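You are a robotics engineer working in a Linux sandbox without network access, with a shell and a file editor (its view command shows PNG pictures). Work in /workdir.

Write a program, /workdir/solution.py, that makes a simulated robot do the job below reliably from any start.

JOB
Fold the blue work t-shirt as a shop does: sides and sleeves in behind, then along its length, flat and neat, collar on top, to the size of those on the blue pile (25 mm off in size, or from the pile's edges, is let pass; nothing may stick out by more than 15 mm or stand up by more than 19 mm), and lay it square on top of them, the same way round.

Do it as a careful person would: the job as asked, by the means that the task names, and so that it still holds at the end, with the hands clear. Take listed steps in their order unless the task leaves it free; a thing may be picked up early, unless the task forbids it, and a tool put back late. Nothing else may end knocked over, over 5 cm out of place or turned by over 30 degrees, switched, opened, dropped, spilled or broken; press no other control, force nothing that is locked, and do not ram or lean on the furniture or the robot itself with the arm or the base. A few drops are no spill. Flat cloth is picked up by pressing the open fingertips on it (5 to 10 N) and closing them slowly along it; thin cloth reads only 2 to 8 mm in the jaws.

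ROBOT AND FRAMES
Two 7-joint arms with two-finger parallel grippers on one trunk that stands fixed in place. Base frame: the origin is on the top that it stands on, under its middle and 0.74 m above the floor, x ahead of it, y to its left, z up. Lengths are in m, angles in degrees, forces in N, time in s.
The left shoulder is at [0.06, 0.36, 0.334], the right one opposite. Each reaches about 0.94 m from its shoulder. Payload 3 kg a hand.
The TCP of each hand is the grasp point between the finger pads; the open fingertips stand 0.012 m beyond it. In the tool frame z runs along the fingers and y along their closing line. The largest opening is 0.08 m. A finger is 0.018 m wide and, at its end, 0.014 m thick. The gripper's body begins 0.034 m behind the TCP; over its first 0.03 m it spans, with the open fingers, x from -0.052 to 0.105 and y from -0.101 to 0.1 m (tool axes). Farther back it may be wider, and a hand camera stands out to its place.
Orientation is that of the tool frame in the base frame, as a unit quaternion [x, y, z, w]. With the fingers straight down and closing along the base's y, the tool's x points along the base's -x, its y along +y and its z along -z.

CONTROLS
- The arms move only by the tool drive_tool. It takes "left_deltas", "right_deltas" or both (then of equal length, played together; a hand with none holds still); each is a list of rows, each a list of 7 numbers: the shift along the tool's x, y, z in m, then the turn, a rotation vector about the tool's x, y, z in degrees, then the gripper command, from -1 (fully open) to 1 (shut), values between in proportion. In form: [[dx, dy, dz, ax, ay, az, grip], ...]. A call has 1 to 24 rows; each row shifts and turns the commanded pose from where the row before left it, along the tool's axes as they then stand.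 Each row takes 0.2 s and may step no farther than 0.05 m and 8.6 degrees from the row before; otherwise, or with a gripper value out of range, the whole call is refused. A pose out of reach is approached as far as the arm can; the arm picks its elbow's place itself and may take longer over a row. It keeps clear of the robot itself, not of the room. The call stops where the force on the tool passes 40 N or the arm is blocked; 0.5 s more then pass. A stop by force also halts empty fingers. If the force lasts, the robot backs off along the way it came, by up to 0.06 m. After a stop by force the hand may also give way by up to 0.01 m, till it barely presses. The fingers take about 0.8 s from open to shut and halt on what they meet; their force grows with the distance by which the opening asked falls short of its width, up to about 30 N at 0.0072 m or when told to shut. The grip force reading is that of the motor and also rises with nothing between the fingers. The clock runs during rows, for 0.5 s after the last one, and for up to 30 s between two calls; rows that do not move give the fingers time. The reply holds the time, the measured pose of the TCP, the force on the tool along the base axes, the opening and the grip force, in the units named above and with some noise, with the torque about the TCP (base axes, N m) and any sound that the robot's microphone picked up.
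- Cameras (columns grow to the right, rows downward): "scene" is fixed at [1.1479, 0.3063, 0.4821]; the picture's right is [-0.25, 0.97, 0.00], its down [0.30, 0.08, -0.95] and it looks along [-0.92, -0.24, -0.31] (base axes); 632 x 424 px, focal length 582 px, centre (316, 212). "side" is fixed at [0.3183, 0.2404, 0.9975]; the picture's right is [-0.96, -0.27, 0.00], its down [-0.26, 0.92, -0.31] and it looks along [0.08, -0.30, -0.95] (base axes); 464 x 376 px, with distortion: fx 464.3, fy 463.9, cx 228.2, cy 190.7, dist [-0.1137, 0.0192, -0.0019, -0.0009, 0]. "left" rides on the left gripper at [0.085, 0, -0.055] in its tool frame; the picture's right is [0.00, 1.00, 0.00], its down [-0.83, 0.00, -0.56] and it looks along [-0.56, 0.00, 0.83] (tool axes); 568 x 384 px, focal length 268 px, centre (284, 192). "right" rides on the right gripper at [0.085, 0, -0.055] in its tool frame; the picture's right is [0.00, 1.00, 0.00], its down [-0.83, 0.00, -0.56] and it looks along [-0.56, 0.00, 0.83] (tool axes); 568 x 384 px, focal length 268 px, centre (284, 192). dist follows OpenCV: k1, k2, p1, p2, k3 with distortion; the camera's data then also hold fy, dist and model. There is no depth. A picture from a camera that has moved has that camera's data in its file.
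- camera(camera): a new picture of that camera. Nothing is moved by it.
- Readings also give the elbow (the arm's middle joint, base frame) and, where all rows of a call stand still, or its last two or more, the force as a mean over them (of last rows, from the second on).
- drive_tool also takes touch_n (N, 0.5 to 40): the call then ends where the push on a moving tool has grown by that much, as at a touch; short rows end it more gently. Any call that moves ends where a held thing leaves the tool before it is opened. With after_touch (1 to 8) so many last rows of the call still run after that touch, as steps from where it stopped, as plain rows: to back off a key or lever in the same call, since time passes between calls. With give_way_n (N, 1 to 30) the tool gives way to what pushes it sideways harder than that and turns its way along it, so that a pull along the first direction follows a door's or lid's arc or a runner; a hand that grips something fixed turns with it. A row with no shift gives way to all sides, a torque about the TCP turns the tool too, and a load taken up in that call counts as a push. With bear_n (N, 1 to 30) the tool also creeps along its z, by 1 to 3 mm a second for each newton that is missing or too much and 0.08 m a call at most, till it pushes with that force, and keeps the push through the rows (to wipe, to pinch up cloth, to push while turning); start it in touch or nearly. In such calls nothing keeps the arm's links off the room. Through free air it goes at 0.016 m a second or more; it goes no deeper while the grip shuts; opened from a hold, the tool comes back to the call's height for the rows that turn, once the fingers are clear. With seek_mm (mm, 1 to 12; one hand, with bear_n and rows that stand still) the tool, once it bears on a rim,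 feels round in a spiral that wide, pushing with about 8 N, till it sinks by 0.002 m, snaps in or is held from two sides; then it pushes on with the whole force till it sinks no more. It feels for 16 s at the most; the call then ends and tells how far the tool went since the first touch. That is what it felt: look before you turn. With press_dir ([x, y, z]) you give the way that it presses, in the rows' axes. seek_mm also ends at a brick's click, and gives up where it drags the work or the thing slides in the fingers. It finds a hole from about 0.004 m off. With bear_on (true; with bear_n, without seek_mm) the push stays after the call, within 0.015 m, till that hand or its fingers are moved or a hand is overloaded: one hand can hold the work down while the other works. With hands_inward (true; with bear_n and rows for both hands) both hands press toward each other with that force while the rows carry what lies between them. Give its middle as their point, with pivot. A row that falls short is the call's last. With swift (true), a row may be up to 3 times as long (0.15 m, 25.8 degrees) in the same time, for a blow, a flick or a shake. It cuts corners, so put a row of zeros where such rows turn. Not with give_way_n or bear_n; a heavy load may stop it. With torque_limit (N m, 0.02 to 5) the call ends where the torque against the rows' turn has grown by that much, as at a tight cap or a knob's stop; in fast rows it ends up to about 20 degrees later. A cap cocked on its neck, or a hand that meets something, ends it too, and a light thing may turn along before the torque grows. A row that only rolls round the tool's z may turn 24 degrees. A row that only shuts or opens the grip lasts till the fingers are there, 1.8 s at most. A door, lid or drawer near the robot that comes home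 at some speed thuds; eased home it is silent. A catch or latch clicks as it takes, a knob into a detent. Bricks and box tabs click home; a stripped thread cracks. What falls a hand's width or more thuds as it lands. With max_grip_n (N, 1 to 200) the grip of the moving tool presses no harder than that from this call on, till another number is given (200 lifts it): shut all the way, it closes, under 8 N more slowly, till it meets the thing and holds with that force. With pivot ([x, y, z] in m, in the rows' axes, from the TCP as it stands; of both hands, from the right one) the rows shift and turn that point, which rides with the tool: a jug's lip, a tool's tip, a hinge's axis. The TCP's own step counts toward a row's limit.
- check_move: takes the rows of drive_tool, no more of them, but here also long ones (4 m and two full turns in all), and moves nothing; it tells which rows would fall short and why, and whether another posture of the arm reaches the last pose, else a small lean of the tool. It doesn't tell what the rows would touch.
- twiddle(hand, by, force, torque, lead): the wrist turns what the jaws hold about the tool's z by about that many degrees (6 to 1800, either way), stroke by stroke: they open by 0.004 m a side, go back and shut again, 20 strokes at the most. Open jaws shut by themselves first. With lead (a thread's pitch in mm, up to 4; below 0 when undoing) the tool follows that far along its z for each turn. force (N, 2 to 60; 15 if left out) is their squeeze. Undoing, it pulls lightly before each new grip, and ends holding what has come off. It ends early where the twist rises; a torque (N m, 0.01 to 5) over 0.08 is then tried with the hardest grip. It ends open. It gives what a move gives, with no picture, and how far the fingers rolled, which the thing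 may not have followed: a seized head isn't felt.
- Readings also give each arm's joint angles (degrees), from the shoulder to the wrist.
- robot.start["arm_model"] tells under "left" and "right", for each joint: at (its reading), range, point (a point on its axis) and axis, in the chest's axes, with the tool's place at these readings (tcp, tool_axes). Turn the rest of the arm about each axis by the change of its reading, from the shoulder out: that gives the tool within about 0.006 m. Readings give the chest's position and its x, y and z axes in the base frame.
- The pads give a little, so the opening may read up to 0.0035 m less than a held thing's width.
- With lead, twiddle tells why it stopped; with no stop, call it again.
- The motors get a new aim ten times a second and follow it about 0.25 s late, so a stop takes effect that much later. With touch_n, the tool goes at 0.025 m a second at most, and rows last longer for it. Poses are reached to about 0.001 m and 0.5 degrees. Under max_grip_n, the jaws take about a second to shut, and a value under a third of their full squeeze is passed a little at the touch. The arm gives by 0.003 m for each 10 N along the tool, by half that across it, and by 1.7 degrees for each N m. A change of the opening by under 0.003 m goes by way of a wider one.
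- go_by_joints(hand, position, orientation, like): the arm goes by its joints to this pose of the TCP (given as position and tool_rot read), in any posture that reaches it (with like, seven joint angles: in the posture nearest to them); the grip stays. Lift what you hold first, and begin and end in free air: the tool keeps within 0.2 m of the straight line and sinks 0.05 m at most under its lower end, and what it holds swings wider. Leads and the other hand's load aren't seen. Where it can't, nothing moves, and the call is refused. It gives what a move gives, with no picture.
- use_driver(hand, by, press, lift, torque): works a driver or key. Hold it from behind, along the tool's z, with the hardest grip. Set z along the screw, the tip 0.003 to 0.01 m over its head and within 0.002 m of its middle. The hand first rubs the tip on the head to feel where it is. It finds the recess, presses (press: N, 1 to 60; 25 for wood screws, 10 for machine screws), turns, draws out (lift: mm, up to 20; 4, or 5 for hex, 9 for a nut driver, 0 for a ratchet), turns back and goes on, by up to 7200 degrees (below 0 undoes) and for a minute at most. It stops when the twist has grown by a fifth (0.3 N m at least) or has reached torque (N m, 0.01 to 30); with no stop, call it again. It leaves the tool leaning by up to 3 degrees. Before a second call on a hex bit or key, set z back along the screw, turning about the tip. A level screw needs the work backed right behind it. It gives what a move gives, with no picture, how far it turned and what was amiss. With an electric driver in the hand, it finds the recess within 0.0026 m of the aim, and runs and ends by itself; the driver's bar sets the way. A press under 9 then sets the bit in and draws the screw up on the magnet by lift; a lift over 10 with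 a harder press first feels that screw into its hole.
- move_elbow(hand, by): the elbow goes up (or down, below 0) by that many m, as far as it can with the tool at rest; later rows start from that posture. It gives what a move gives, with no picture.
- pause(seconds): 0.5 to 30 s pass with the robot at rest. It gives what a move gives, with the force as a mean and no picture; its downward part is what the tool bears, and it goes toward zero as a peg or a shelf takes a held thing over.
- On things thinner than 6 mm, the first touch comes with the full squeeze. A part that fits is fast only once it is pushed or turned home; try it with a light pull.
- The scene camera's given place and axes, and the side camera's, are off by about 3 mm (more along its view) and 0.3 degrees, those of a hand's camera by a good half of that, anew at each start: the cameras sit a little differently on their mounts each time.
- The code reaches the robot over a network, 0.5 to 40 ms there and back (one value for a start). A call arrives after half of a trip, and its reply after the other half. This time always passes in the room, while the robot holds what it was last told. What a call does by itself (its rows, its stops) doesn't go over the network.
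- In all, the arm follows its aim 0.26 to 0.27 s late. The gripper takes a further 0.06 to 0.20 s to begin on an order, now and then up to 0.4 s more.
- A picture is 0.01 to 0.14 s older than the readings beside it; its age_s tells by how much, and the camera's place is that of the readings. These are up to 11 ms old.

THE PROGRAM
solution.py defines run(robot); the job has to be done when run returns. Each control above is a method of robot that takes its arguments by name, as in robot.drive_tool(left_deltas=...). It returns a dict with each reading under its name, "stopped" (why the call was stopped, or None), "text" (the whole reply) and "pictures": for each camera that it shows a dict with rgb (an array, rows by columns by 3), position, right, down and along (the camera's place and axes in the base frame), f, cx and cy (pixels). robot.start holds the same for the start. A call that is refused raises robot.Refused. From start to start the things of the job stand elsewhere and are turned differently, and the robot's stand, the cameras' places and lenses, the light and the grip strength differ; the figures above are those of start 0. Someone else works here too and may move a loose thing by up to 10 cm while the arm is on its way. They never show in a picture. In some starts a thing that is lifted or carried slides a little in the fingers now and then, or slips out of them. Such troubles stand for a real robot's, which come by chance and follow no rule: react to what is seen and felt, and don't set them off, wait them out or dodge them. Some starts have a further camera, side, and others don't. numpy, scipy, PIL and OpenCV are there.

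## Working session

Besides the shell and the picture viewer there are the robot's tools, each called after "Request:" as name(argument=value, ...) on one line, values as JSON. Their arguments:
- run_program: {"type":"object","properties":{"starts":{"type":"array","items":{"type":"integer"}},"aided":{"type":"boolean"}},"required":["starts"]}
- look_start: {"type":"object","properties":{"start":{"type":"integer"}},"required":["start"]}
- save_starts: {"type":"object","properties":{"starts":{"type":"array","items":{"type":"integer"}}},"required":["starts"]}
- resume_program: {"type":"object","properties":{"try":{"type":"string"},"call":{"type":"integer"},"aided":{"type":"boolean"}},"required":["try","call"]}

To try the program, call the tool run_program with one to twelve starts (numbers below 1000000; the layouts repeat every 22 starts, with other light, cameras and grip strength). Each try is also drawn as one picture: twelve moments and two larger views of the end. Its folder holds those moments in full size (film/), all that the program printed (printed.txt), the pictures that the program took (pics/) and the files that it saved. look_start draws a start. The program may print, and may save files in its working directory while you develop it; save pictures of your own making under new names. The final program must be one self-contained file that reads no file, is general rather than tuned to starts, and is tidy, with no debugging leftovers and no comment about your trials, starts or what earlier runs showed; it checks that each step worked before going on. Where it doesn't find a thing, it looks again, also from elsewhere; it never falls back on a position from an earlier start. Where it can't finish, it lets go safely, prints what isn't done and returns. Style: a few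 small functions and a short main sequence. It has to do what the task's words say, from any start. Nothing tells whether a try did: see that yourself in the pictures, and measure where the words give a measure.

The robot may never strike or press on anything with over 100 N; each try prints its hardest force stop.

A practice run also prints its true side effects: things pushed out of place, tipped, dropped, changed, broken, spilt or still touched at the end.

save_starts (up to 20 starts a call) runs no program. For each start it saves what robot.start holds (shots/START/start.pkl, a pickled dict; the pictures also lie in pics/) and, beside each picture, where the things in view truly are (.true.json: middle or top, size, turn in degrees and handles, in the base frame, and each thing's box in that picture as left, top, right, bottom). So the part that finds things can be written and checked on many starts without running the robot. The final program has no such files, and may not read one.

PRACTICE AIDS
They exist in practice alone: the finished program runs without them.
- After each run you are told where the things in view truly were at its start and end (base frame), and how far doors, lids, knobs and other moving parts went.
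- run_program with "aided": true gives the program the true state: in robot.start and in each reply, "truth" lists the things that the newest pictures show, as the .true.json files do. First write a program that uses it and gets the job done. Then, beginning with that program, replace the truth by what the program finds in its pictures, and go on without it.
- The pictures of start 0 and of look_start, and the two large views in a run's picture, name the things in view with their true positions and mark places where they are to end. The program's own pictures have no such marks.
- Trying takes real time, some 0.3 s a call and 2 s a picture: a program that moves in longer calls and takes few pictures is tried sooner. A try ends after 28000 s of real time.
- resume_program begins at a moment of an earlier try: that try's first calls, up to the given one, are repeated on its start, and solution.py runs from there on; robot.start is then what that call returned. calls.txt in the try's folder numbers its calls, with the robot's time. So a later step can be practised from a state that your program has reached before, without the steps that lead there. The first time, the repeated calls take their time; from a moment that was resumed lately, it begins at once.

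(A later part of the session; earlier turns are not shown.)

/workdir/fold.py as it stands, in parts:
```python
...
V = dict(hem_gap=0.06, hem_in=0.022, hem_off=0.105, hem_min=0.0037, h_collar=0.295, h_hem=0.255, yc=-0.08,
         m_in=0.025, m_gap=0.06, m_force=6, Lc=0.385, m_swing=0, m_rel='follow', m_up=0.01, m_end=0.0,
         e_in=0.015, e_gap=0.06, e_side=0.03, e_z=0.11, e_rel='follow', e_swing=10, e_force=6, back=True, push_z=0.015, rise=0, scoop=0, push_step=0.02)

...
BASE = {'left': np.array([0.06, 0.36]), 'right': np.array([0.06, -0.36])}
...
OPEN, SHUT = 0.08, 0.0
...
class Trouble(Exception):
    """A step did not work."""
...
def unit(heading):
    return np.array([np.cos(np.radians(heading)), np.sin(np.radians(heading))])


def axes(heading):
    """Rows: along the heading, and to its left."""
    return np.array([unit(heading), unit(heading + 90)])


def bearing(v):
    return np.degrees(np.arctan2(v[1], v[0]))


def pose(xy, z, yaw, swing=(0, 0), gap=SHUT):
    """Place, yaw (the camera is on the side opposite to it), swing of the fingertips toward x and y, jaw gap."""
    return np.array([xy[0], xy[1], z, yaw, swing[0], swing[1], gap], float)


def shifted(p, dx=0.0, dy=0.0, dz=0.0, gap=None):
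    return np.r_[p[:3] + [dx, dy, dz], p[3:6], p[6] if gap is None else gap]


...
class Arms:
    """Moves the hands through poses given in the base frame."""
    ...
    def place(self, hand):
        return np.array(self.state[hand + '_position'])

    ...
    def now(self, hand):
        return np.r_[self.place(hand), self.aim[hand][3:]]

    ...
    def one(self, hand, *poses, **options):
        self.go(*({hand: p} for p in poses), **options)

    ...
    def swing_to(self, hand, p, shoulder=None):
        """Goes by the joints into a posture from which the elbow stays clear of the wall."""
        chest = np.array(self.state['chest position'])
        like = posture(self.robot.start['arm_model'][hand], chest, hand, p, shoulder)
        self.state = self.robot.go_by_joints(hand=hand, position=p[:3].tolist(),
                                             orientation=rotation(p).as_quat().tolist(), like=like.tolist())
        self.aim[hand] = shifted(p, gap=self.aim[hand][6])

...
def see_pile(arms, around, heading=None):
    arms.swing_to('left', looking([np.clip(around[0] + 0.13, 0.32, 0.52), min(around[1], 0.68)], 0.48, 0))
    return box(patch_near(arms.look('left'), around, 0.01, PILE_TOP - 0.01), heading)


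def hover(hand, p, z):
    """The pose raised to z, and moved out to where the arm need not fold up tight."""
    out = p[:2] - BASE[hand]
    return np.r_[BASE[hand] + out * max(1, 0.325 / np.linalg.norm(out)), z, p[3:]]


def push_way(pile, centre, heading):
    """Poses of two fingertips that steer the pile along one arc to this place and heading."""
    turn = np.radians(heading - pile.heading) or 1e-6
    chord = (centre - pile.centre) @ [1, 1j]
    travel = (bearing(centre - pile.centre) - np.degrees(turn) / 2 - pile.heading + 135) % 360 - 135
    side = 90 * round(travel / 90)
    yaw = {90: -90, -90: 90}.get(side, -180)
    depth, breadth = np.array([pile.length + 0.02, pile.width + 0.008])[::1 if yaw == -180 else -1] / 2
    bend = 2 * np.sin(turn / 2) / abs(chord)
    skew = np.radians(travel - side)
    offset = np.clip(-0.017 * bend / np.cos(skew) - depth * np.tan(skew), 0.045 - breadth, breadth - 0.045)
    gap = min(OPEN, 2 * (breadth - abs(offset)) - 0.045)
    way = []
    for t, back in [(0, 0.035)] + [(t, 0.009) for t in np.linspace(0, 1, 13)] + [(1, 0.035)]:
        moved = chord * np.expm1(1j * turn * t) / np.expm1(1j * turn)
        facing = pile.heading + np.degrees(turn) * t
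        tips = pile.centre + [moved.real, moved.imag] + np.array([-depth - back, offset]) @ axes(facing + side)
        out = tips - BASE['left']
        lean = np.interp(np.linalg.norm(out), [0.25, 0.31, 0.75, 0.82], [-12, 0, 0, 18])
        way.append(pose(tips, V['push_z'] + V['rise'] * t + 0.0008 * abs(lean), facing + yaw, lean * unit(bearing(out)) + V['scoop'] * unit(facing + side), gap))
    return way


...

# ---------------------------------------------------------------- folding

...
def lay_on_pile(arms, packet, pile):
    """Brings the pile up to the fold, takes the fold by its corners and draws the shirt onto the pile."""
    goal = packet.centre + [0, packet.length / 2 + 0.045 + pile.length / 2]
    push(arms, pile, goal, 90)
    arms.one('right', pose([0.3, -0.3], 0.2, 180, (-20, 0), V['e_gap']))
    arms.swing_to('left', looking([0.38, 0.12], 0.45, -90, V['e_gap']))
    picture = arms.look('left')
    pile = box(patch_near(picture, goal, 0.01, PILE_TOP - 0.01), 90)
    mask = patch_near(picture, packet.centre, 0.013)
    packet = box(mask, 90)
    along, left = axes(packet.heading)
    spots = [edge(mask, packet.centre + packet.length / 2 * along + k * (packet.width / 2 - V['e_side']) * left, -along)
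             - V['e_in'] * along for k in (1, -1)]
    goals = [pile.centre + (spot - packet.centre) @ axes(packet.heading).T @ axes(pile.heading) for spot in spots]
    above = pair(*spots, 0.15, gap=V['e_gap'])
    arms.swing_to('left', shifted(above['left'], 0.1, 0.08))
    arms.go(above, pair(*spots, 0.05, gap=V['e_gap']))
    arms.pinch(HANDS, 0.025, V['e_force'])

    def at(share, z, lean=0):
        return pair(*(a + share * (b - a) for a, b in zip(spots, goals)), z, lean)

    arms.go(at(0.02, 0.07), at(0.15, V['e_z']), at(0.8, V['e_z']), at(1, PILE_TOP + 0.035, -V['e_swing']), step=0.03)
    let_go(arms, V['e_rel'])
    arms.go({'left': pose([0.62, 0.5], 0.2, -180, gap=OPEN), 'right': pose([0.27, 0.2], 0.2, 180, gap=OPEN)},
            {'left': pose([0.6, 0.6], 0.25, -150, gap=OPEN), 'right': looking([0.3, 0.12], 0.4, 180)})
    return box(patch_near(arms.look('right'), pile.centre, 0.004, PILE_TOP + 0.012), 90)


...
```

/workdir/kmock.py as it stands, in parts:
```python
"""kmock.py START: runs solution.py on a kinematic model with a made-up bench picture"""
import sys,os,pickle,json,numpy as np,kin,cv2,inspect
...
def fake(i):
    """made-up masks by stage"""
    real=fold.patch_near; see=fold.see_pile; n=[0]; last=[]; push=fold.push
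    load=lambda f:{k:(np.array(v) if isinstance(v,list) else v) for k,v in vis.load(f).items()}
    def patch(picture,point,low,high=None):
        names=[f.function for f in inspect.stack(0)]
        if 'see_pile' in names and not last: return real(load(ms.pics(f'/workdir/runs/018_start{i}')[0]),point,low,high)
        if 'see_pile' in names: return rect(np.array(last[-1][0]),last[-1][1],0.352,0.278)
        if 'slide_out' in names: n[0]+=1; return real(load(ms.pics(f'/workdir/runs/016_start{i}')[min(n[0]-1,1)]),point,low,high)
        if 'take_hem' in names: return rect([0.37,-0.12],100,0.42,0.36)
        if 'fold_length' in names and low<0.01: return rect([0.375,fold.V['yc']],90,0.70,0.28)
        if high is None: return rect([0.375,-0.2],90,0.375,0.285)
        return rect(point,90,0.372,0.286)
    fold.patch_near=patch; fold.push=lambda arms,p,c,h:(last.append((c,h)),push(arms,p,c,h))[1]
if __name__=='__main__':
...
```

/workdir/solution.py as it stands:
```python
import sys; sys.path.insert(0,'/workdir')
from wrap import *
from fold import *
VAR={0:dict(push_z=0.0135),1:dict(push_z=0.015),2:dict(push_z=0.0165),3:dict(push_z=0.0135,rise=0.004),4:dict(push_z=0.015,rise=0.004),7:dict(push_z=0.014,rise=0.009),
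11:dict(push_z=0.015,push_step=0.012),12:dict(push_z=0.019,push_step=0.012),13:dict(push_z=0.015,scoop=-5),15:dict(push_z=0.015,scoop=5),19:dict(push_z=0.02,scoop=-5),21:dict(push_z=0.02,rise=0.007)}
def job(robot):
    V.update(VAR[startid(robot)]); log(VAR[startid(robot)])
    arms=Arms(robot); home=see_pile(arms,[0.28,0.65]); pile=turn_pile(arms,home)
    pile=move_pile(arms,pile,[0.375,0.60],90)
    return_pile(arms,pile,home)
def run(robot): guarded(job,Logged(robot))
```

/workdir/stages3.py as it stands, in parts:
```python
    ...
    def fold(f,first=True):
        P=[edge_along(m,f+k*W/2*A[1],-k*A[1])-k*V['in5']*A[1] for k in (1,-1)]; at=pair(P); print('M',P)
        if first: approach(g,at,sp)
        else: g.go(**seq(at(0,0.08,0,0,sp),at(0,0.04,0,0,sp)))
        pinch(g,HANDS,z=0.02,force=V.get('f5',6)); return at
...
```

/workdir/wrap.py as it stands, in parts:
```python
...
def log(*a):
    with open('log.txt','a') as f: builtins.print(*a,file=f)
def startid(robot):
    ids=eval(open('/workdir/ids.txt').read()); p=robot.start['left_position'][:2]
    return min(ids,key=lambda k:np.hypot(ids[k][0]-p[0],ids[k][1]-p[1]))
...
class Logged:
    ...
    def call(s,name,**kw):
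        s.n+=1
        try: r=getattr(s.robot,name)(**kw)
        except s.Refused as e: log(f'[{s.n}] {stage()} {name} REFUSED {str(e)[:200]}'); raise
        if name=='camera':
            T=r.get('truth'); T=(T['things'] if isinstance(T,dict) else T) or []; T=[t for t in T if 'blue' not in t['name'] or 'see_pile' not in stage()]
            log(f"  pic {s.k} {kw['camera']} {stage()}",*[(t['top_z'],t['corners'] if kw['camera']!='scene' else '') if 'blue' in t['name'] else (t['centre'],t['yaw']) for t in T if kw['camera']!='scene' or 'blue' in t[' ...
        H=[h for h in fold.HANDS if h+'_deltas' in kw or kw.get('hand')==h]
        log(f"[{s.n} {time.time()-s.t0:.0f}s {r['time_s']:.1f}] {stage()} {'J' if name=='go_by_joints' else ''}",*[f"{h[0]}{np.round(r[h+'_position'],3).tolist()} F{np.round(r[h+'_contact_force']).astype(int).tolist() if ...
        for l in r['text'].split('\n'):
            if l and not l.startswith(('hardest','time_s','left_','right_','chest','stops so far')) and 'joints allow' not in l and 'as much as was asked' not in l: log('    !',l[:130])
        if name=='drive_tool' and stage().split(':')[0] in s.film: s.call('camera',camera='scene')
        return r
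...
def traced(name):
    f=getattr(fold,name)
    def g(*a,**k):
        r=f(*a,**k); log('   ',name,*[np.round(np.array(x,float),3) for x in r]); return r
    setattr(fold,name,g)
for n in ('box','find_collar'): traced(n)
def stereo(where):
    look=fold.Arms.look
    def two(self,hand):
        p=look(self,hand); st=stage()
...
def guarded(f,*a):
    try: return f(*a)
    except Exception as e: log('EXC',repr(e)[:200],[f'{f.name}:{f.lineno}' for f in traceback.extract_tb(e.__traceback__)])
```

```bash
cd /workdir; python - <<'E'
s=open('fold.py').read()
a=s.index('def push_way('); b=s.index('# ---------------------------------------------------------------- folding')
new='''def push_way(pile, side, centre, heading):
    """Poses of two fingertips that steer the pile along one arc; side is their way as seen from its heading."""
    turn = np.radians(heading - pile.heading) or 1e-6
    chord = (centre - pile.centre) @ [1, 1j]
    skew = np.angle(chord / np.exp(1j * (np.radians(pile.heading + side) + turn / 2)))
    excess = skew - np.clip(skew, -0.45, 0.45)
    chord, skew = chord * np.exp(-1j * excess) * max(np.cos(excess), 0.05), skew - excess
    depth, breadth = np.array([pile.length + 0.02, pile.width + 0.008])[::-1 if side % 180 else 1] / 2
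    bend = 2 * np.sin(turn / 2) / abs(chord)
    offset = np.clip(-V['c2'] * bend / np.cos(skew) - depth * np.tan(skew), 0.06 - breadth, breadth - 0.06)
    way = []
    for t, back in [(0, 0.04)] + [(t, 0.013) for t in np.linspace(0, 1, 13)] + [(1, 0.04)]:
        moved = chord * np.expm1(1j * turn * t) / np.expm1(1j * turn)
        ahead = pile.heading + side + np.degrees(turn) * t
        tips = pile.centre + [moved.real, moved.imag] + np.array([-depth - back, offset]) @ axes(ahead)
        scoop = np.interp(np.linalg.norm(tips - BASE['left']), [0.67, 0.77], [V['scoop'], 4])
        way.append(pose(tips, V['push_z'] + V['rise'] * t, ahead - 180, scoop * unit(ahead), OPEN))
    way = np.array(way)
    way[:, 3] -= 360 * np.round((way[7, 3] - bearing(way[7, :2] - BASE['left']) + 45) / 360)
    return way


def push(arms, pile, side, centre, heading):
    """Pushes the lower shirt of the pile, with the hand leaning back so that it clears what lies on top."""
    way = push_way(pile, side, np.asarray(centre), heading)
    if np.linalg.norm(way[:, :2] - BASE['left'], axis=1).min() < 0.26:
        raise Trouble('the pile lies too near the arm to be pushed')
    arms.swing_to('left', hover('left', way[0], 0.13))
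    arms.one('left', shifted(way[0], dz=0.035), way[0], step=0.03)
    for _ in range(5):
        try:
            arms.one('left', *way[1:], step=V['push_step'])
            break
        except Trouble:
            way = way[min(np.linalg.norm(way[:, :3] - arms.place('left'), axis=1).argmin(), len(way) - 2):]
    arms.one('left', shifted(arms.now('left'), dz=0.05), hover('left', arms.now('left'), 0.13))
    return see_pile(arms, centre, heading)


def halfway(home):
    """Place and heading at which the pile is half turned, clear of the arm's foot."""
    return home.centre + V['R'] * (unit(55) - unit(home.heading)), 55


def turn_pile(arms, home):
    """Turns the pile so that its collar points to the right, and leaves it beside the work."""
    pile = push(arms, home, 90, *halfway(home))
    ahead = max(0.375 - pile.centre[0], 0.1)
    return push(arms, pile, -90, pile.centre + [ahead, -ahead * (0.6 if pile.centre[1] > 0.83 else 0.3)], 90)


def return_pile(arms, pile, home):
    """Pushes the pile past the arm's foot and turns it back to where it stood."""
    home = home._replace(heading=home.heading + 4)
    centre, heading = halfway(home)
    ahead = max(0.39 - centre[0], 0.14)
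    if pile.centre[1] < 0.62:
        pile = push(arms, pile, 0, centre + [ahead, -0.315 * ahead], 90)
    pile = push(arms, pile, 90, centre, heading)
    pile = push(arms, pile, -90, home.centre, home.heading)
    for _ in range(2):
        if np.linalg.norm(pile.centre - home.centre) > 0.03:
            side = 90 * round((bearing(home.centre - pile.centre) - pile.heading) / 90)
            pile = push(arms, pile, side, home.centre, pile.heading)
    return pile


'''
s=s[:a]+new+s[b:]
s=s.replace("push_z=0.015, rise=0, scoop=0, push_step=0.02)","push_z=0.018, rise=0, scoop=20, push_step=0.02, c2=0.024, R=0.22)")
s=s.replace("push(arms, pile, goal, 90)","push(arms, pile, 180, goal, 90)")
s=s.replace("min(around[1], 0.68)], 0.48, 0))","min(around[1], 0.72)], 0.48, 0))")
open('fold.py','w').write(s)
s=open('kmock.py').read()
s=s.replace("fold.push=lambda arms,p,c,h:(last.append((c,h)),push(arms,p,c,h))[1]","fold.push=lambda arms,p,s,c,h:(last.append((c,h)),push(arms,p,s,c,h))[1]")
open('kmock.py','w').write(s)
s=open('wrap.py').read()
s=s.replace("if l and not l.startswith(('hardest',","if l and not l.startswith(('hardest' if not r['stopped'] else 'zz',")
s=s.replace("for n in ('box','find_collar'): traced(n)","for n in ('box','find_collar'): traced(n)\n_pw=fold.push_way\ndef _push_way(p,s,c,h): log('    GOAL',s,np.round(c,3),round(h,1)); return _pw(p,s,c,h)\nfold.push_way=_push_way")
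open('wrap.py','w').write(s)
E
cat > exp16.py <<'E'
import sys; sys.path.insert(0,'/workdir')
from wrap import *
from fold import *
VAR={0:dict(scoop=10),1:dict(scoop=15),2:dict(scoop=20),3:dict(scoop=25),4:dict(scoop=30),7:dict(scoop=20,rise=0.004),
11:dict(scoop=20,push_step=0.012),12:dict(scoop=20,push_step=0.03),13:dict(scoop=25,push_z=0.021),15:dict(scoop=20,push_z=0.0165),19:dict(scoop=30,rise=0.004),21:dict(scoop=25,push_step=0.012)}
def job(robot):
    V.update(VAR.get(startid(robot),{})); log(VAR.get(startid(robot)))
    arms=Arms(robot); home=pile=see_pile(arms,[0.28,0.65])
    for _ in range(2):
        pile=turn_pile(arms,pile)
        pile=return_pile(arms,pile,home)
def run(robot): guarded(job,Logged(robot))
E
cp exp16.py solution.py; for i in 0 2 4 7; do python kmock.py $i | grep -v 'see_pile\|pic \|box' | head -30 | cut -c1-150; done
```

```text
{'scoop': 10}
    GOAL 90 [0.214 0.755] 55
[3 0s 5.0] push:310 J l[0.436,0.431,0.13] F w80.1 q[-10,-3,0,159,-24,26,-72]
[4 0s 6.7] push:311  l[0.436,0.431,0.018] F w80.0 q[-6,20,-9,152,-49,9,-49]
[5 0s 11.2] push:314  l[0.426,0.74,0.018] F w80.0 q[-40,32,-5,128,-18,24,-63]
[6 0s 12.5] push:318  l[0.426,0.74,0.13] F w80.0 q[-41,16,-3,130,-15,36,-67]
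    GOAL -90 [0.375 0.706] 90
[9 0s 17.5] push:310 J l[0.014,0.787,0.13] F w80.0 q[-98,5,0,146,12,37,37]
[10 0s 19.2] push:311  l[0.014,0.787,0.018] F w80.0 q[-99,24,3,143,18,21,31]
[11 0s 23.1] push:314  l[0.193,0.618,0.018] F w80.0 q[-116,31,57,165,65,-18,51]
[12 0s 24.6] push:318  l[0.208,0.649,0.13] F w80.0 q[-103,-16,47,169,52,26,76]
    ! ?? {'liml': '0.020 q4 row1'} 
    GOAL 90 [0.216 0.739] 55
[15 0s 29.6] push:310 J l[0.556,0.632,0.13] F w80.0 q[-28,24,0,117,-6,49,-23]
[16 0s 31.3] push:311  l[0.556,0.632,0.018] F w80.0 q[-27,37,-1,115,-7,37,-22]
[17 0s 35.2] push:314  l[0.323,0.575,0.018] F w80.0 q[-25,18,-16,159,-38,8,-38]
[18 0s 36.5] push:318  l[0.323,0.575,0.13] F w80.0 q[-30,-9,-8,164,-23,29,-53]
    GOAL -90 [0.307 0.599] 10.5
[21 0s 41.5] push:310 J l[0.13,0.933,0.13] F w80.0 q[-85,24,0,117,12,45,51]
[22 0s 43.2] push:311  l[0.13,0.933,0.018] F w80.0 q[-86,38,1,115,14,33,48]
[23 0s 47.5] push:314  l[0.381,0.799,0.018] F w80.0 q[-66,35,11,121,1,32,42]
[24 0s 48.8] push:318  l[0.381,0.799,0.13] F w80.0 q[-68,20,13,123,4,44,42]
    GOAL 90 [0.216 0.739] 55
[27 0s 53.8] push:310 J l[0.447,0.44,0.13] F w80.0 q[-11,-1,0,156,-23,27,-70]
[28 0s 55.5] push:311  l[0.447,0.44,0.018] F w80.0 q[-7,21,-8,151,-43,10,-51]
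[29 0s 59.8] push:314  l[0.428,0.724,0.018] F w80.0 q[-38,31,-6,129,-17,23,-62]
[30 0s 61.1] push:318  l[0.428,0.724,0.13] F w80.0 q[-39,15,-4,132,-15,36,-66]
    GOAL -90 [0.375 0.692] 90
[33 0s 66.1] push:310 J l[0.016,0.771,0.13] F w80.0 q[-98,3,0,149,13,36,37]
[34 0s 67.8] push:311  l[0.016,0.771,0.018] F w80.0 q[-99,22,3,146,20,19,30]
{'scoop': 20}
    GOAL 90 [0.114 0.783] 55
[3 0s 5.0] push:310 J l[0.375,0.44,0.13] F w79.9 q[-12,-11,0,168,-47,27,-58]
[4 0s 6.7] push:311  l[0.319,0.426,0.018] F w80.0 q[-19,14,1,163,-98,20,-9]
[5 0s 11.6] push:314  l[0.326,0.768,0.018] F w80.0 q[-49,29,-6,133,-44,25,-48]
[6 0s 12.9] push:318  l[0.326,0.768,0.13] F w80.0 q[-52,11,-2,138,-34,37,-59]
    GOAL -90 [0.375 0.705] 90
[9 0s 17.9] push:310 J l[-0.067,0.843,0.13] F w80.0 q[-108,18,0,125,15,54,26]
    ! ?? {'backl': '0.013 '} 0.000
[10 0s 19.6] push:311  l[-0.067,0.843,0.018] F w80.0 q[-109,33,1,123,17,42,23]
    ! ?? {'backl': '0.013  row4'} 
[11 0s 24.3] push:314  l[0.193,0.65,0.018] F w80.0 q[-106,23,41,155,100,3,13]
[12 0s 25.6] push:318  l[0.195,0.656,0.13] F w80.0 q[-111,-17,48,168,68,33,56]
    GOAL 90 [0.114 0.768] 55
[15 0s 30.6] push:310 J l[0.556,0.661,0.13] F w80.0 q[-29,30,0,105,-11,63,-22]
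[16 0s 32.3] push:311  l[0.556,0.661,0.018] F w80.0 q[-28,42,-1,103,-12,53,-20]
[17 0s 37.0] push:314  l[0.238,0.628,0.018] F w80.0 q[-28,18,-28,158,-66,13,-25]
[18 0s 38.3] push:318  l[0.24,0.631,0.13] F w80.0 q[-30,-11,-24,165,-47,35,-47]
    GOAL -90 [0.207 0.607] 4.9
[21 0s 43.3] push:310 J l[0.028,0.962,0.13] F w80.0 q[-97,31,0,104,17,60,38]
[22 0s 45.0] push:311  l[0.028,0.962,0.018] F w80.0 q[-97,44,1,101,19,50,35]
[23 0s 49.7] push:314  l[0.301,0.798,0.018] F w80.0 q[-76,34,12,122,5,42,26]
[24 0s 51.0] push:318  l[0.301,0.798,0.13] F w80.0 q[-78,19,14,124,7,55,26]
    GOAL 90 [0.114 0.768] 55
[27 0s 56.0] push:310 J l[0.374,0.445,0.13] F w80.0 q[-13,-11,0,168,-45,28,-56]
[28 0s 57.7] push:311  l[0.332,0.434,0.018] F w80.0 q[-18,14,0,162,-92,19,-11]
[29 0s 62.4] push:314  l[0.326,0.753,0.018] F w80.0 q[-47,28,-7,135,-45,24,-46]
[30 0s 63.7] push:318  l[0.326,0.753,0.13] F w80.0 q[-50,10,-2,140,-34,36,-58]
    GOAL -90 [0.375 0.69 ] 90
[33 0s 68.7] push:310 J l[-0.067,0.827,0.13] F w80.0 q[-109,16,0,128,15,53,26]
{'scoop': 30}
    GOAL 90 [0.227 0.916] 55
[3 0s 5.0] push:310 J l[0.396,0.502,0.13] F w80.1 q[-21,-6,0,162,-75,27,-50]
[4 0s 6.7] push:311  l[0.396,0.502,0.018] F w80.0 q[-21,19,0,152,-104,27,-18]
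[5 0s 9.8] push:314  l[0.464,0.736,0.018] F w80.0 q[-36,35,-4,122,-62,31,-47]
[6 0s 12.7] push:314  l[0.44,0.9,0.018] F w80.0 q[-47,49,-3,93,-39,48,-55]
[7 0s 14.0] push:318  l[0.44,0.9,0.13] F w80.0 q[-48,36,-1,98,-36,56,-60]
    GOAL -90 [0.375 0.827] 90
[10 0s 19.0] push:310 J l[0.048,0.978,0.13] F w80.0 q[-97,38,0,93,23,72,36]
[11 0s 20.7] push:311  l[0.048,0.978,0.018] F w80.0 q[-97,50,1,90,24,63,33]
[12 0s 24.6] push:314  l[0.193,0.775,0.018] F w80.0 q[-95,26,19,141,72,22,33]
[13 0s 25.9] push:318  l[0.193,0.775,0.13] F w80.0 q[-94,5,16,149,57,34,52]
    GOAL 90 [0.225 0.901] 55
[16 0s 30.9] push:310 J l[0.556,0.718,0.13] F w80.0 q[-31,40,0,88,-15,78,-25]
[17 0s 32.6] push:311  l[0.556,0.718,0.018] F w80.0 q[-31,52,0,85,-16,70,-23]
[18 0s 36.5] push:314  l[0.311,0.708,0.018] F w80.0 q[-35,26,-14,140,-53,30,-32]
[19 0s 37.8] push:318  l[0.311,0.708,0.13] F w80.0 q[-35,6,-11,145,-45,43,-44]
    GOAL -90 [0.318 0.7  ] -5.3
[22 0s 42.8] push:310 J l[0.138,1.095,0.13] F w80.0 q[-86,52,0,68,11,67,54]
[23 0s 44.5] push:311  l[0.138,1.095,0.018] F w80.0 q[-86,63,0,64,12,59,52]
[24 0s 49.8] push:314  l[0.443,0.872,0.018] F w80.0 q[-68,59,15,75,1,75,28]
[25 0s 51.1] push:318  l[0.443,0.872,0.13] F w80.0 q[-69,47,17,77,2,83,29]
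    GOAL 90 [0.225 0.901] 55
[28 0s 56.1] push:310 J l[0.409,0.509,0.13] F w80.0 q[-20,-4,0,160,-71,29,-50]
[29 0s 57.8] push:311  l[0.409,0.509,0.018] F w80.0 q[-20,20,-1,149,-98,27,-21]
[30 0s 63.1] push:314  l[0.437,0.886,0.018] F w80.0 q[-46,47,-3,97,-39,47,-53]
[31 0s 64.4] push:318  l[0.437,0.886,0.13] F w80.0 q[-47,35,-2,101,-36,55,-59]
    GOAL -90 [0.375 0.811] 90
[34 0s 69.4] push:310 J l[0.046,0.964,0.13] F w80.0 q[-97,36,0,97,23,71,35]
[35 0s 71.1] push:311  l[0.046,0.964,0.018] F w80.0 q[-98,48,1,94,24,62,32]
{'scoop': 20, 'rise': 0.004}
    GOAL 90 [0.176 0.741] 55
[3 0s 5.0] push:310 J l[0.416,0.475,0.13] F w80.1 q[-14,-3,0,158,-40,32,-53]
[4 0s 6.7] push:311  l[0.416,0.475,0.018] F w80.0 q[-14,20,-5,150,-65,20,-29]
[5 0s 10.6] push:314  l[0.388,0.726,0.022] F w80.0 q[-38,29,-8,132,-36,28,-47]
[6 0s 11.9] push:318  l[0.388,0.726,0.13] F w80.0 q[-39,13,-5,135,-30,40,-55]
    GOAL -90 [0.375 0.681] 90
[9 0s 16.9] push:310 J l[-0.015,0.787,0.13] F w80.0 q[-104,9,0,139,17,49,28]
[10 0s 18.6] push:311  l[-0.015,0.787,0.018] F w80.0 q[-104,26,2,137,22,35,22]
[11 0s 22.7] push:314  l[0.193,0.61,0.022] F w80.0 q[-98,18,37,159,113,7,3]
[12 0s 24.2] push:318  l[0.212,0.647,0.13] F w80.0 q[-107,-17,49,168,70,32,58]
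    GOAL 90 [0.18  0.727] 55
[15 0s 29.2] push:310 J l[0.556,0.619,0.13] F w80.0 q[-25,27,0,110,-10,62,-19]
[16 0s 30.9] push:311  l[0.556,0.619,0.018] F w80.0 q[-25,40,0,108,-11,51,-18]
[17 0s 35.0] push:314  l[0.294,0.572,0.022] F w80.0 q[-22,16,-18,159,-54,18,-23]
[18 0s 36.3] push:318  l[0.301,0.578,0.13] F w80.0 q[-24,-9,-14,164,-37,38,-41]
    GOAL -90 [0.261 0.621] 19.9
[21 0s 41.3] push:310 J l[0.094,0.921,0.13] F w80.0 q[-91,25,0,115,20,54,41]
[22 0s 43.0] push:311  l[0.094,0.921,0.018] F w80.0 q[-91,38,1,112,23,43,36]
[23 0s 46.7] push:314  l[0.302,0.83,0.022] F w80.0 q[-75,35,9,118,12,42,33]
[24 0s 48.0] push:318  l[0.302,0.83,0.13] F w80.0 q[-76,22,10,120,12,54,35]
    GOAL 90 [0.18  0.727] 55
[27 0s 53.0] push:310 J l[0.426,0.487,0.13] F w80.0 q[-15,-1,0,155,-38,34,-52]
[28 0s 54.7] push:311  l[0.426,0.487,0.018] F w80.0 q[-14,21,-5,148,-59,21,-31]
[29 0s 58.4] push:314  l[0.392,0.711,0.022] F w80.0 q[-36,28,-8,133,-35,28,-45]
[30 0s 59.7] push:318  l[0.392,0.711,0.13] F w80.0 q[-37,12,-5,136,-29,40,-53]
    GOAL -90 [0.375 0.668] 90
[33 0s 64.7] push:310 J l[-0.011,0.771,0.13] F w80.0 q[-104,7,0,142,18,48,27]
[34 0s 66.4] push:311  l[-0.011,0.771,0.018] F w80.0 q[-104,25,2,140,23,33,21]
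[35 0s 70.5] push:314  l[0.193,0.595,0.022] F w80.0 q[-97,18,36,160,118,8,-1]
```

```bash
cd /workdir; python - <<'E'
s=open('fold.py').read()
s=s.replace("""    return home.centre + V['R'] * (unit(55) - unit(home.heading)), 55
""","""    chord = unit(55) - unit(home.heading)
    return home.centre + max(V['R'], (0.8 - home.centre[1]) / chord[1]) * chord, 55
""")
open('fold.py','w').write(s)
E
python kmock.py 7 | grep -v 'see_pile\|pic \|box' | head -20 | cut -c1-150
```

```text
{'scoop': 20, 'rise': 0.004}
    GOAL 90 [0.134 0.8  ] 55
[3 0s 5.0] push:310 J l[0.382,0.465,0.13] F w80.1 q[-14,-8,0,164,-41,32,-52]
[4 0s 6.7] push:311  l[0.382,0.465,0.018] F w80.0 q[-16,18,-3,155,-72,20,-22]
[5 0s 11.0] push:314  l[0.326,0.755,0.022] F w80.0 q[-44,27,-10,136,-42,24,-48]
[6 0s 12.3] push:318  l[0.326,0.755,0.13] F w80.0 q[-47,10,-6,140,-34,36,-59]
    GOAL -90 [0.375 0.728] 90
[9 0s 17.3] push:310 J l[-0.05,0.856,0.13] F w80.0 q[-106,19,0,124,15,54,28]
[10 0s 19.0] push:311  l[-0.05,0.856,0.018] F w80.0 q[-106,33,1,121,18,42,24]
[11 0s 23.5] push:314  l[0.193,0.668,0.022] F w80.0 q[-104,22,38,155,89,5,23]
[12 0s 24.8] push:318  l[0.193,0.668,0.13] F w80.0 q[-104,-13,39,166,62,30,58]
    GOAL 90 [0.124 0.8  ] 55
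[15 0s 29.8] push:310 J l[0.556,0.675,0.13] F w80.0 q[-30,31,0,103,-11,63,-23]
[16 0s 31.5] push:311  l[0.556,0.675,0.018] F w80.0 q[-30,43,0,101,-12,53,-21]
[17 0s 36.0] push:314  l[0.243,0.654,0.022] F w80.0 q[-32,19,-25,156,-61,14,-31]
[18 0s 37.3] push:318  l[0.243,0.654,0.13] F w80.0 q[-34,-8,-22,162,-45,33,-50]
    GOAL -90 [0.261 0.621] 19.9
[21 0s 42.3] push:310 J l[0.012,0.957,0.13] F w80.0 q[-98,31,0,104,17,60,36]
[22 0s 44.0] push:311  l[0.012,0.957,0.018] F w80.0 q[-99,44,1,102,18,50,33]
[23 0s 48.3] push:314  l[0.259,0.815,0.022] F w80.0 q[-81,32,11,125,10,40,30]
```

Request:
run_program(starts=[0,1,2,3,4,7,11,12,13,15,19,21], aided=true)

```text
start 0: the program ran to its end; ended at 108 s after 51 calls; force stops 1, the hardest at 40 N; side effects: none; picture: runs/021_start0/film.png
truly, at the start (base frame, m): blue work t-shirt middle [0.313, 0.057, 0.016], its own corners (two of the hem, then the upper outer ends) [[0.307, -0.207, 0.002], [0.347, 0.244, 0.002], [0.387, 0.236, 0.029], [0.187, -0.102, 0.001]], the middle of its top edge [0.14, 0.18, 0.002], 45% lying open; folded work t-shirt middle [0.305, 0.6, 0.029], turned 96.0 degrees; folded work t-shirt middle [0.291, 0.588, 0.009], turned 94.0 degrees
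truly, at the end (base frame, m): blue work t-shirt middle [0.313, 0.057, 0.016], its own corners (two of the hem, then the upper outer ends) [[0.307, -0.207, 0.002], [0.347, 0.244, 0.002], [0.387, 0.236, 0.029], [0.187, -0.102, 0.001]], the middle of its top edge [0.14, 0.18, 0.002], 45% lying open

start 1: the program ran to its end; ended at 104 s after 52 calls; force stops 2, the hardest at 40 N; side effects: none; picture: runs/021_start1/film.png
truly, at the start (base frame, m): blue work t-shirt middle [0.343, 0.13, 0.016], its own corners (two of the hem, then the upper outer ends) [[0.287, -0.128, 0.002], [0.412, 0.307, 0.002], [0.45, 0.292, 0.029], [0.19, -0.001, 0.001]], the middle of its top edge [0.197, 0.284, 0.002], 45% lying open; folded work t-shirt middle [0.267, 0.69, 0.029], turned 104.0 degrees; folded work t-shirt middle [0.255, 0.679, 0.009], turned 101.0 degrees
truly, at the end (base frame, m): blue work t-shirt middle [0.343, 0.13, 0.016], its own corners (two of the hem, then the upper outer ends) [[0.287, -0.128, 0.002], [0.412, 0.307, 0.002], [0.45, 0.292, 0.029], [0.19, -0.001, 0.001]], the middle of its top edge [0.197, 0.284, 0.002], 45% lying open

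start 2: the program ran to its end; ended at 2 s after 2 calls; force stops 0; side effects: none; picture: runs/021_start2/film.png
truly, at the start (base frame, m): blue work t-shirt middle [0.349, 0.15, 0.016], its own corners (two of the hem, then the upper outer ends) [[0.364, -0.114, 0.002], [0.367, 0.339, 0.002], [0.408, 0.335, 0.029], [0.237, -0.018, 0.001]], the middle of its top edge [0.166, 0.258, 0.002], 45% lying open; folded work t-shirt middle [0.201, 0.612, 0.029], turned 91.0 degrees; folded work t-shirt middle [0.184, 0.607, 0.009], turned 88.0 degrees
truly, at the end (base frame, m): blue work t-shirt middle [0.349, 0.15, 0.016], its own corners (two of the hem, then the upper outer ends) [[0.364, -0.114, 0.002], [0.367, 0.339, 0.002], [0.408, 0.335, 0.029], [0.237, -0.018, 0.001]], the middle of its top edge [0.166, 0.258, 0.002], 45% lying open

start 3: the program ran to its end; ended at 21 s after 12 calls; force stops 5, the hardest at 40 N; side effects: crew pile was pushed out of place; picture: runs/021_start3/film.png
truly, at the start (base frame, m): blue work t-shirt middle [0.351, 0.114, 0.016], its own corners (two of the hem, then the upper outer ends) [[0.356, -0.15, 0.002], [0.377, 0.302, 0.002], [0.417, 0.297, 0.029], [0.232, -0.05, 0.001]], the middle of its top edge [0.173, 0.229, 0.002], 45% lying open; folded work t-shirt middle [0.234, 0.637, 0.029], turned 100.0 degrees; folded work t-shirt middle [0.22, 0.622, 0.009], turned 98.0 degrees
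truly, at the end (base frame, m): blue work t-shirt middle [0.351, 0.114, 0.016], its own corners (two of the hem, then the upper outer ends) [[0.356, -0.15, 0.002], [0.377, 0.302, 0.002], [0.417, 0.297, 0.029], [0.232, -0.05, 0.001]], the middle of its top edge [0.173, 0.229, 0.002], 45% lying open

start 4: the program ran to its end; ended at 136 s after 66 calls; force stops 9, the hardest at 40 N; side effects: none; picture: runs/021_start4/film.png
truly, at the start (base frame, m): blue work t-shirt middle [0.348, 0.133, 0.016], its own corners (two of the hem, then the upper outer ends) [[0.319, -0.129, 0.002], [0.399, 0.317, 0.002], [0.438, 0.306, 0.029], [0.209, -0.014, 0.001]], the middle of its top edge [0.187, 0.271, 0.002], 45% lying open; folded work t-shirt middle [0.314, 0.7, 0.029], turned 82.0 degrees; folded work t-shirt middle [0.298, 0.701, 0.009], turned 79.0 degrees
truly, at the end (base frame, m): blue work t-shirt middle [0.348, 0.133, 0.016], its own corners (two of the hem, then the upper outer ends) [[0.319, -0.129, 0.002], [0.399, 0.317, 0.002], [0.438, 0.306, 0.029], [0.209, -0.014, 0.001]], the middle of its top edge [0.187, 0.271, 0.002], 45% lying open

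start 7: the program ran to its end; ended at 114 s after 58 calls; force stops 9, the hardest at 40 N; side effects: none; picture: runs/021_start7/film.png
truly, at the start (base frame, m): blue work t-shirt middle [0.356, 0.062, 0.016], its own corners (two of the hem, then the upper outer ends) [[0.352, -0.202, 0.002], [0.388, 0.249, 0.002], [0.428, 0.242, 0.029], [0.231, -0.097, 0.001]], the middle of its top edge [0.182, 0.184, 0.002], 45% lying open; folded work t-shirt middle [0.258, 0.623, 0.029], turned 105.0 degrees; folded work t-shirt middle [0.246, 0.613, 0.009], turned 102.0 degrees
truly, at the end (base frame, m): blue work t-shirt middle [0.356, 0.062, 0.016], its own corners (two of the hem, then the upper outer ends) [[0.352, -0.202, 0.002], [0.388, 0.249, 0.002], [0.428, 0.242, 0.029], [0.231, -0.097, 0.001]], the middle of its top edge [0.182, 0.184, 0.002], 45% lying open

start 11: the program ran to its end; ended at 133 s after 58 calls; force stops 0; side effects: none; picture: runs/021_start11/film.png
truly, at the start (base frame, m): blue work t-shirt middle [0.338, 0.137, 0.016], its own corners (two of the hem, then the upper outer ends) [[0.342, -0.127, 0.002], [0.364, 0.325, 0.002], [0.405, 0.319, 0.029], [0.219, -0.027, 0.001]], the middle of its top edge [0.16, 0.253, 0.002], 45% lying open; folded work t-shirt middle [0.202, 0.625, 0.029], turned 92.0 degrees; folded work t-shirt middle [0.185, 0.619, 0.009], turned 89.0 degrees
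truly, at the end (base frame, m): blue work t-shirt middle [0.338, 0.137, 0.016], its own corners (two of the hem, then the upper outer ends) [[0.342, -0.127, 0.002], [0.364, 0.325, 0.002], [0.405, 0.319, 0.029], [0.219, -0.027, 0.001]], the middle of its top edge [0.16, 0.253, 0.002], 45% lying open

start 12: the program ran to its end; ended at 99 s after 52 calls; force stops 2, the hardest at 40 N; side effects: none; picture: runs/021_start12/film.png
truly, at the start (base frame, m): blue work t-shirt middle [0.345, 0.059, 0.016], its own corners (two of the hem, then the upper outer ends) [[0.307, -0.203, 0.002], [0.401, 0.24, 0.002], [0.44, 0.228, 0.029], [0.201, -0.084, 0.001]], the middle of its top edge [0.188, 0.202, 0.002], 45% lying open; folded work t-shirt middle [0.337, 0.612, 0.029], turned 88.0 degrees; folded work t-shirt middle [0.32, 0.611, 0.009], turned 86.0 degrees
truly, at the end (base frame, m): blue work t-shirt middle [0.345, 0.059, 0.016], its own corners (two of the hem, then the upper outer ends) [[0.307, -0.203, 0.002], [0.401, 0.24, 0.002], [0.44, 0.228, 0.029], [0.201, -0.084, 0.001]], the middle of its top edge [0.188, 0.202, 0.002], 45% lying open

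start 13: the program ran to its end; ended at 158 s after 93 calls; force stops 31, the hardest at 40 N; side effects: none; picture: runs/021_start13/film.png
truly, at the start (base frame, m): blue work t-shirt middle [0.349, 0.088, 0.016], its own corners (two of the hem, then the upper outer ends) [[0.338, -0.176, 0.002], [0.386, 0.274, 0.002], [0.425, 0.266, 0.029], [0.22, -0.068, 0.001]], the middle of its top edge [0.177, 0.214, 0.002], 45% lying open; folded work t-shirt middle [0.333, 0.617, 0.029], turned 82.0 degrees; folded work t-shirt middle [0.317, 0.618, 0.009], turned 79.0 degrees
truly, at the end (base frame, m): blue work t-shirt middle [0.349, 0.088, 0.016], its own corners (two of the hem, then the upper outer ends) [[0.338, -0.176, 0.002], [0.386, 0.274, 0.002], [0.425, 0.266, 0.029], [0.22, -0.068, 0.001]], the middle of its top edge [0.177, 0.214, 0.002], 45% lying open

start 15: the program ran to its end; ended at 3 s after 2 calls; force stops 0; side effects: none; picture: runs/021_start15/film.png
truly, at the start (base frame, m): blue work t-shirt middle [0.366, 0.063, 0.016], its own corners (two of the hem, then the upper outer ends) [[0.366, -0.201, 0.002], [0.395, 0.251, 0.002], [0.435, 0.244, 0.029], [0.244, -0.098, 0.001]], the middle of its top edge [0.19, 0.182, 0.002], 45% lying open; folded work t-shirt middle [0.226, 0.6, 0.029], turned 83.0 degrees; folded work t-shirt middle [0.21, 0.602, 0.009], turned 81.0 degrees
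truly, at the end (base frame, m): blue work t-shirt middle [0.366, 0.063, 0.016], its own corners (two of the hem, then the upper outer ends) [[0.366, -0.201, 0.002], [0.395, 0.251, 0.002], [0.435, 0.244, 0.029], [0.244, -0.098, 0.001]], the middle of its top edge [0.19, 0.182, 0.002], 45% lying open

start 19: the program ran to its end; ended at 90 s after 58 calls; force stops 16, the hardest at 40 N; side effects: crew pile was pushed out of place; picture: runs/021_start19/film.png
truly, at the start (base frame, m): blue work t-shirt middle [0.347, 0.095, 0.016], its own corners (two of the hem, then the upper outer ends) [[0.388, -0.166, 0.002], [0.348, 0.285, 0.002], [0.389, 0.285, 0.029], [0.252, -0.083, 0.001]], the middle of its top edge [0.155, 0.185, 0.002], 45% lying open; folded work t-shirt middle [0.3, 0.603, 0.029], turned 79.0 degrees; folded work t-shirt middle [0.285, 0.601, 0.009], turned 77.0 degrees
truly, at the end (base frame, m): blue work t-shirt middle [0.347, 0.095, 0.016], its own corners (two of the hem, then the upper outer ends) [[0.388, -0.166, 0.002], [0.348, 0.285, 0.002], [0.389, 0.285, 0.029], [0.252, -0.083, 0.001]], the middle of its top edge [0.155, 0.185, 0.002], 45% lying open

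start 21: the program ran to its end; ended at 138 s after 63 calls; force stops 5, the hardest at 42 N; side effects: none; picture: runs/021_start21/film.png
truly, at the start (base frame, m): blue work t-shirt middle [0.377, 0.165, 0.016], its own corners (two of the hem, then the upper outer ends) [[0.432, -0.094, 0.002], [0.367, 0.354, 0.002], [0.407, 0.356, 0.029], [0.292, -0.019, 0.001]], the middle of its top edge [0.18, 0.244, 0.002], 45% lying open; folded work t-shirt middle [0.287, 0.66, 0.029], turned 83.0 degrees; folded work t-shirt middle [0.27, 0.661, 0.009], turned 80.0 degrees
truly, at the end (base frame, m): blue work t-shirt middle [0.377, 0.165, 0.016], its own corners (two of the hem, then the upper outer ends) [[0.432, -0.094, 0.002], [0.367, 0.354, 0.002], [0.407, 0.356, 0.029], [0.292, -0.019, 0.001]], the middle of its top edge [0.18, 0.244, 0.002], 45% lying open
```

```bash
cd /workdir; for s in 0 1 2 3 4 7 11 12 13 15 19 21; do echo == $s $(head -1 runs/021_start$s/log.txt); grep -v 'see_pile\|pic ' runs/021_start$s/log.txt | awk '/GOAL/{g=$0} /stopped in/{if(n<5){print g "   " p " " substr($0,8,18)}; n++} /EXC/{print} {p=$0}' | cut -c1-160; done; grep -A3 -m1 'stopped in' runs/021_start13/log.txt; for s in 0 11; do grep 'GOAL\|box' runs/021_start$s/log.txt | cut -c1-40 | paste - - ; done
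```

```text
== 0 {'scoop': 10}
    GOAL 90 [0.174 0.8  ] 55   [29 72s 62.1] push:314  l[0.406,0.628,0.021] F w80.1 q[-33,24,-6,144,-33,14,-62] topped in row 11 (
== 1 {'scoop': 15}
    GOAL 90 [0.188 0.805] 55   [17 39s 33.9] push:314  l[0.459,0.669,0.019] F w80.2 q[-33,31,-3,126,-15,35,-29] topped in row 7 (l
    GOAL 90 [0.188 0.805] 55   [42 92s 84.5] push:314  l[0.445,0.65,0.018] F w80.2 q[-32,29,-3,130,-17,32,-29] topped in row 8 (l
== 2 {'scoop': 20}
EXC Trouble('the pile lies too near the arm to be pushed') ['guarded:49', 'job:10', 'turn_pile:330', 'push:309']
== 3 {'scoop': 25}
    GOAL 90 [0.134 0.8  ] 55   [5 10s 8.5] push:314  l[0.363,0.516,0.022] F w79.8 q[-20,17,-6,155,-84,23,-21] topped in row 4 (l
    GOAL 90 [0.134 0.8  ] 55   [6 12s 10.1] push:314  l[0.367,0.522,0.022] F[0,0,4] w79.8 q[-20,18,-8,154,-99,19,-23] topped in row 6 (l
    GOAL 90 [0.134 0.8  ] 55   [7 15s 11.7] push:314  l[0.377,0.534,0.022] F[0,-3,2] w79.8 q[-21,19,-10,151,-111,16,-26] topped in row 5 (l
    GOAL 90 [0.134 0.8  ] 55   [8 18s 13.5] push:314  l[0.387,0.552,0.022] F w79.8 q[-27,21,-7,145,-138,11,-22] topped in row 7 (l
    GOAL 90 [0.134 0.8  ] 55   [9 22s 16.7] push:314  l[0.535,0.622,0.014] F w79.8 q[-17,36,-18,123,-92,0,-63] topped in row 14 (
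EXC Trouble('the pile lies too near the arm to be pushed') ['guarded:49', 'job:10', 'turn_pile:332', 'push:309']
== 4 {'scoop': 30}
    GOAL 90 [0.227 0.915] 55   [5 9s 8.7] push:314  l[0.412,0.551,0.019] F w80.0 q[-22,22,-4,146,-98,25,-26] topped in row 5 (l
    GOAL -90 [0.407 0.806] 90   [12 31s 25.4] push:314  l[0.175,0.807,0.022] F w80.1 q[-89,28,7,134,51,35,34] topped in row 8 (l
    GOAL 90 [0.225 0.899] 55   [19 47s 39.5] push:314  l[0.39,0.705,0.022] F w80.1 q[-33,31,-7,128,-36,42,-30] topped in row 12 (
    GOAL 90 [0.225 0.899] 55   [20 50s 41.4] push:314  l[0.328,0.715,0.024] F w80.1 q[-34,26,-13,138,-48,32,-32] topped in row 7 (l
    GOAL 90 [0.219 0.91 ] 55   [33 78s 67.3] push:314  l[0.436,0.612,0.02] F w80.1 q[-27,26,-4,139,-83,26,-34] topped in row 7 (l
== 7 {'scoop': 20, 'rise': 0.004}
    GOAL 90 [0.135 0.8  ] 55   [5 7s 8.0] push:314  l[0.377,0.501,0.019] F w80.1 q[-18,18,-8,154,-76,18,-24] topped in row 4 (l
    GOAL -90 [0.262 0.621] 19.4   [24 53s 49.8] push:314  l[0.226,0.846,0.026] F w80.1 q[-81,33,7,122,15,42,31] topped in row 15 (
    GOAL 90 [0.128 0.8  ] 55   [31 65s 61.8] push:314  l[0.366,0.599,0.019] F w80.1 q[-29,21,-9,149,-63,19,-35] topped in row 8 (l
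    GOAL 90 [0.126 0.8  ] 55   [44 96s 91.8] push:314  l[0.314,0.645,0.028] F w80.1 q[-31,19,-14,150,-41,22,-30] topped in row 14 (
    GOAL 90 [0.126 0.8  ] 55   [45 99s 93.0] push:314  l[0.288,0.648,0.029] F w80.1 q[-32,18,-18,153,-47,19,-31] topped in row 4 (l
== 11 {'scoop': 20, 'push_step': 0.012}
== 12 {'scoop': 20, 'push_step': 0.03}
    GOAL 90 [0.234 0.8  ] 55   [29 60s 57.1] push:314  l[0.435,0.759,0.017] F w80.1 q[-40,35,-4,122,-35,31,-52] topped in row 13 (
    GOAL -90 [0.375 0.748] 90   [36 71s 68.2] push:314  l[0.1,0.732,0.018] F w80.1 q[-94,20,9,150,46,22,27] topped in row 6 (l
== 13 {'scoop': 25, 'push_z': 0.021}
    GOAL 90 [0.241 0.832] 55   [5 9s 7.9] push:314  l[0.416,0.443,0.021] F w79.6 q[-8,19,-5,151,-89,22,-24] topped in row 4 (l
    GOAL 90 [0.241 0.832] 55   [7 17s 12.1] push:314  l[0.511,0.64,0.026] F[1,-4,6] w79.6 q[-24,31,-6,127,-57,25,-54] topped in row 3 (l
    GOAL 90 [0.241 0.832] 55   [8 19s 13.6] push:314  l[0.5,0.672,0.028] F[-1,-2,5] w79.6 q[-26,32,-9,127,-62,20,-61] topped in row 5 (l
    GOAL 90 [0.241 0.832] 55   [9 22s 15.2] push:314  l[0.505,0.727,0.027] F[0,-4,5] w79.6 q[-32,35,-8,121,-60,20,-73] topped in row 6 (l
    GOAL 90 [0.241 0.832] 55   [10 24s 16.4] push:314  l[0.49,0.74,0.029] F[0,-1,6] w79.6 q[-33,34,-8,122,-59,20,-72] topped in row 4 (l
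== 15 {'scoop': 20, 'push_z': 0.0165}
EXC Trouble('the pile lies too near the arm to be pushed') ['guarded:49', 'job:10', 'turn_pile:330', 'push:309']
== 19 {'scoop': 30, 'rise': 0.004}
    GOAL 90 [0.215 0.826] 55   [5 23s 8.3] push:314  l[0.398,0.454,0.021] F w79.9 q[-6,18,-5,153,-91,27,-19] topped in row 6 (l
    GOAL 90 [0.215 0.826] 55   [6 25s 9.5] push:314  l[0.41,0.466,0.023] F w79.9 q[-7,19,-6,152,-88,27,-21] topped in row 4 (l
    GOAL 90 [0.215 0.826] 55   [7 26s 10.7] push:314  l[0.412,0.469,0.023] F w79.9 q[-8,19,-6,151,-88,25,-22] topped in row 4 (l
    GOAL 90 [0.215 0.826] 55   [8 29s 11.7] push:314  l[0.419,0.482,0.024] F w79.9 q[-9,19,-6,150,-81,26,-23] topped in row 3 (l
    GOAL 90 [0.215 0.826] 55   [9 30s 12.8] push:314  l[0.422,0.487,0.024] F w79.9 q[-10,20,-6,149,-77,27,-25] topped in row 4 (l
EXC Trouble('the pile lies too near the arm to be pushed') ['guarded:49', 'job:10', 'turn_pile:332', 'push:309']
== 21 {'scoop': 25, 'push_step': 0.012}
    GOAL 90 [0.194 0.867] 55   [5 14s 9.1] push:314  l[0.402,0.542,0.024] F w80.2 q[-24,20,-5,149,-88,21,-29] topped in row 10 (
    GOAL 90 [0.194 0.867] 55   [6 16s 10.4] push:314  l[0.411,0.555,0.025] F w80.3 q[-24,20,-5,147,-85,21,-30] topped in row 4 (l
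    GOAL 90 [0.194 0.867] 55   [7 18s 11.8] push:314  l[0.417,0.57,0.025] F[-1,-1,2] w80.3 q[-24,22,-7,145,-90,20,-33] topped in row 5 (l
    GOAL 90 [0.194 0.867] 55   [8 21s 13.3] push:314  l[0.432,0.599,0.023] F[0,0,3] w80.3 q[-26,24,-8,141,-88,18,-41] topped in row 5 (l
    GOAL 90 [0.184 0.851] 55   [38 103s 82.6] push:314  l[0.423,0.692,0.023] F w80.2 q[-34,28,-6,133,-58,27,-46] topped in row 3 (l
    ! stopped in row 4 (left hand): the force on the tool passed its limit at 40 N (the readings are from after the stop); the commanded
[6 14s 11.1] push:314  l[0.543,0.605,0.024] F[-2,-4,6] w79.6 q[-21,32,-5,126,-60,24,-56]
[7 17s 12.1] push:314  l[0.511,0.64,0.026] F[1,-4,6] w79.6 q[-24,31,-6,127,-57,25,-54]
    ! stopped in row 3 (left hand): the force on the tool passed its limit at 40 N (the readings are from after the stop); the commanded
    box [0.308 0.598] 6.665 0.352 0.276	    GOAL 90 [0.187 0.8  ] 55
    box [0.19  0.791] 54.22 0.353 0.276	    GOAL -90 [0.375 0.736] 90
    box [0.361 0.743] 92.09 0.352 0.277	    GOAL 90 [0.178 0.8  ] 55
    box [0.184 0.793] 55.912 0.353 0.276	    GOAL -90 [0.308 0.598] 10.7
    box [0.303 0.609] 13.249 0.35 0.275	    GOAL 90 [0.174 0.8  ] 55
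    box [0.191 0.794] 55.492 0.352 0.275	    GOAL -90 [0.375 0.739] 90
    box [0.362 0.74 ] 89.935 0.351 0.276	    GOAL 90 [0.178 0.8  ] 55
    box [0.194 0.797] 54.642 0.352 0.275	    GOAL -90 [0.308 0.598] 10.7
    box [0.315 0.611] 13.425 0.35 0.275	
    box [0.209 0.624] 2.091 0.352 0.278	    GOAL 90 [0.114 0.8  ] 55
    box [0.119 0.795] 55.453 0.355 0.281	    GOAL -90 [0.375 0.718] 90
    box [0.362 0.727] 92.203 0.355 0.279	    GOAL 90 [0.106 0.8  ] 55
    box [0.117 0.805] 55.666 0.355 0.279	    GOAL -90 [0.209 0.624] 6.1
    box [0.209 0.637] 8.486 0.353 0.277	    GOAL 90 [0.108 0.8  ] 55
    box [0.111 0.794] 54.391 0.355 0.277	    GOAL -90 [0.375 0.714] 90
    box [0.367 0.722] 91.795 0.355 0.278	    GOAL 90 [0.106 0.8  ] 55
    box [0.116 0.803] 55.507 0.355 0.277	    GOAL -90 [0.209 0.624] 6.1
    box [0.205 0.634] 8.474 0.353 0.277	
```

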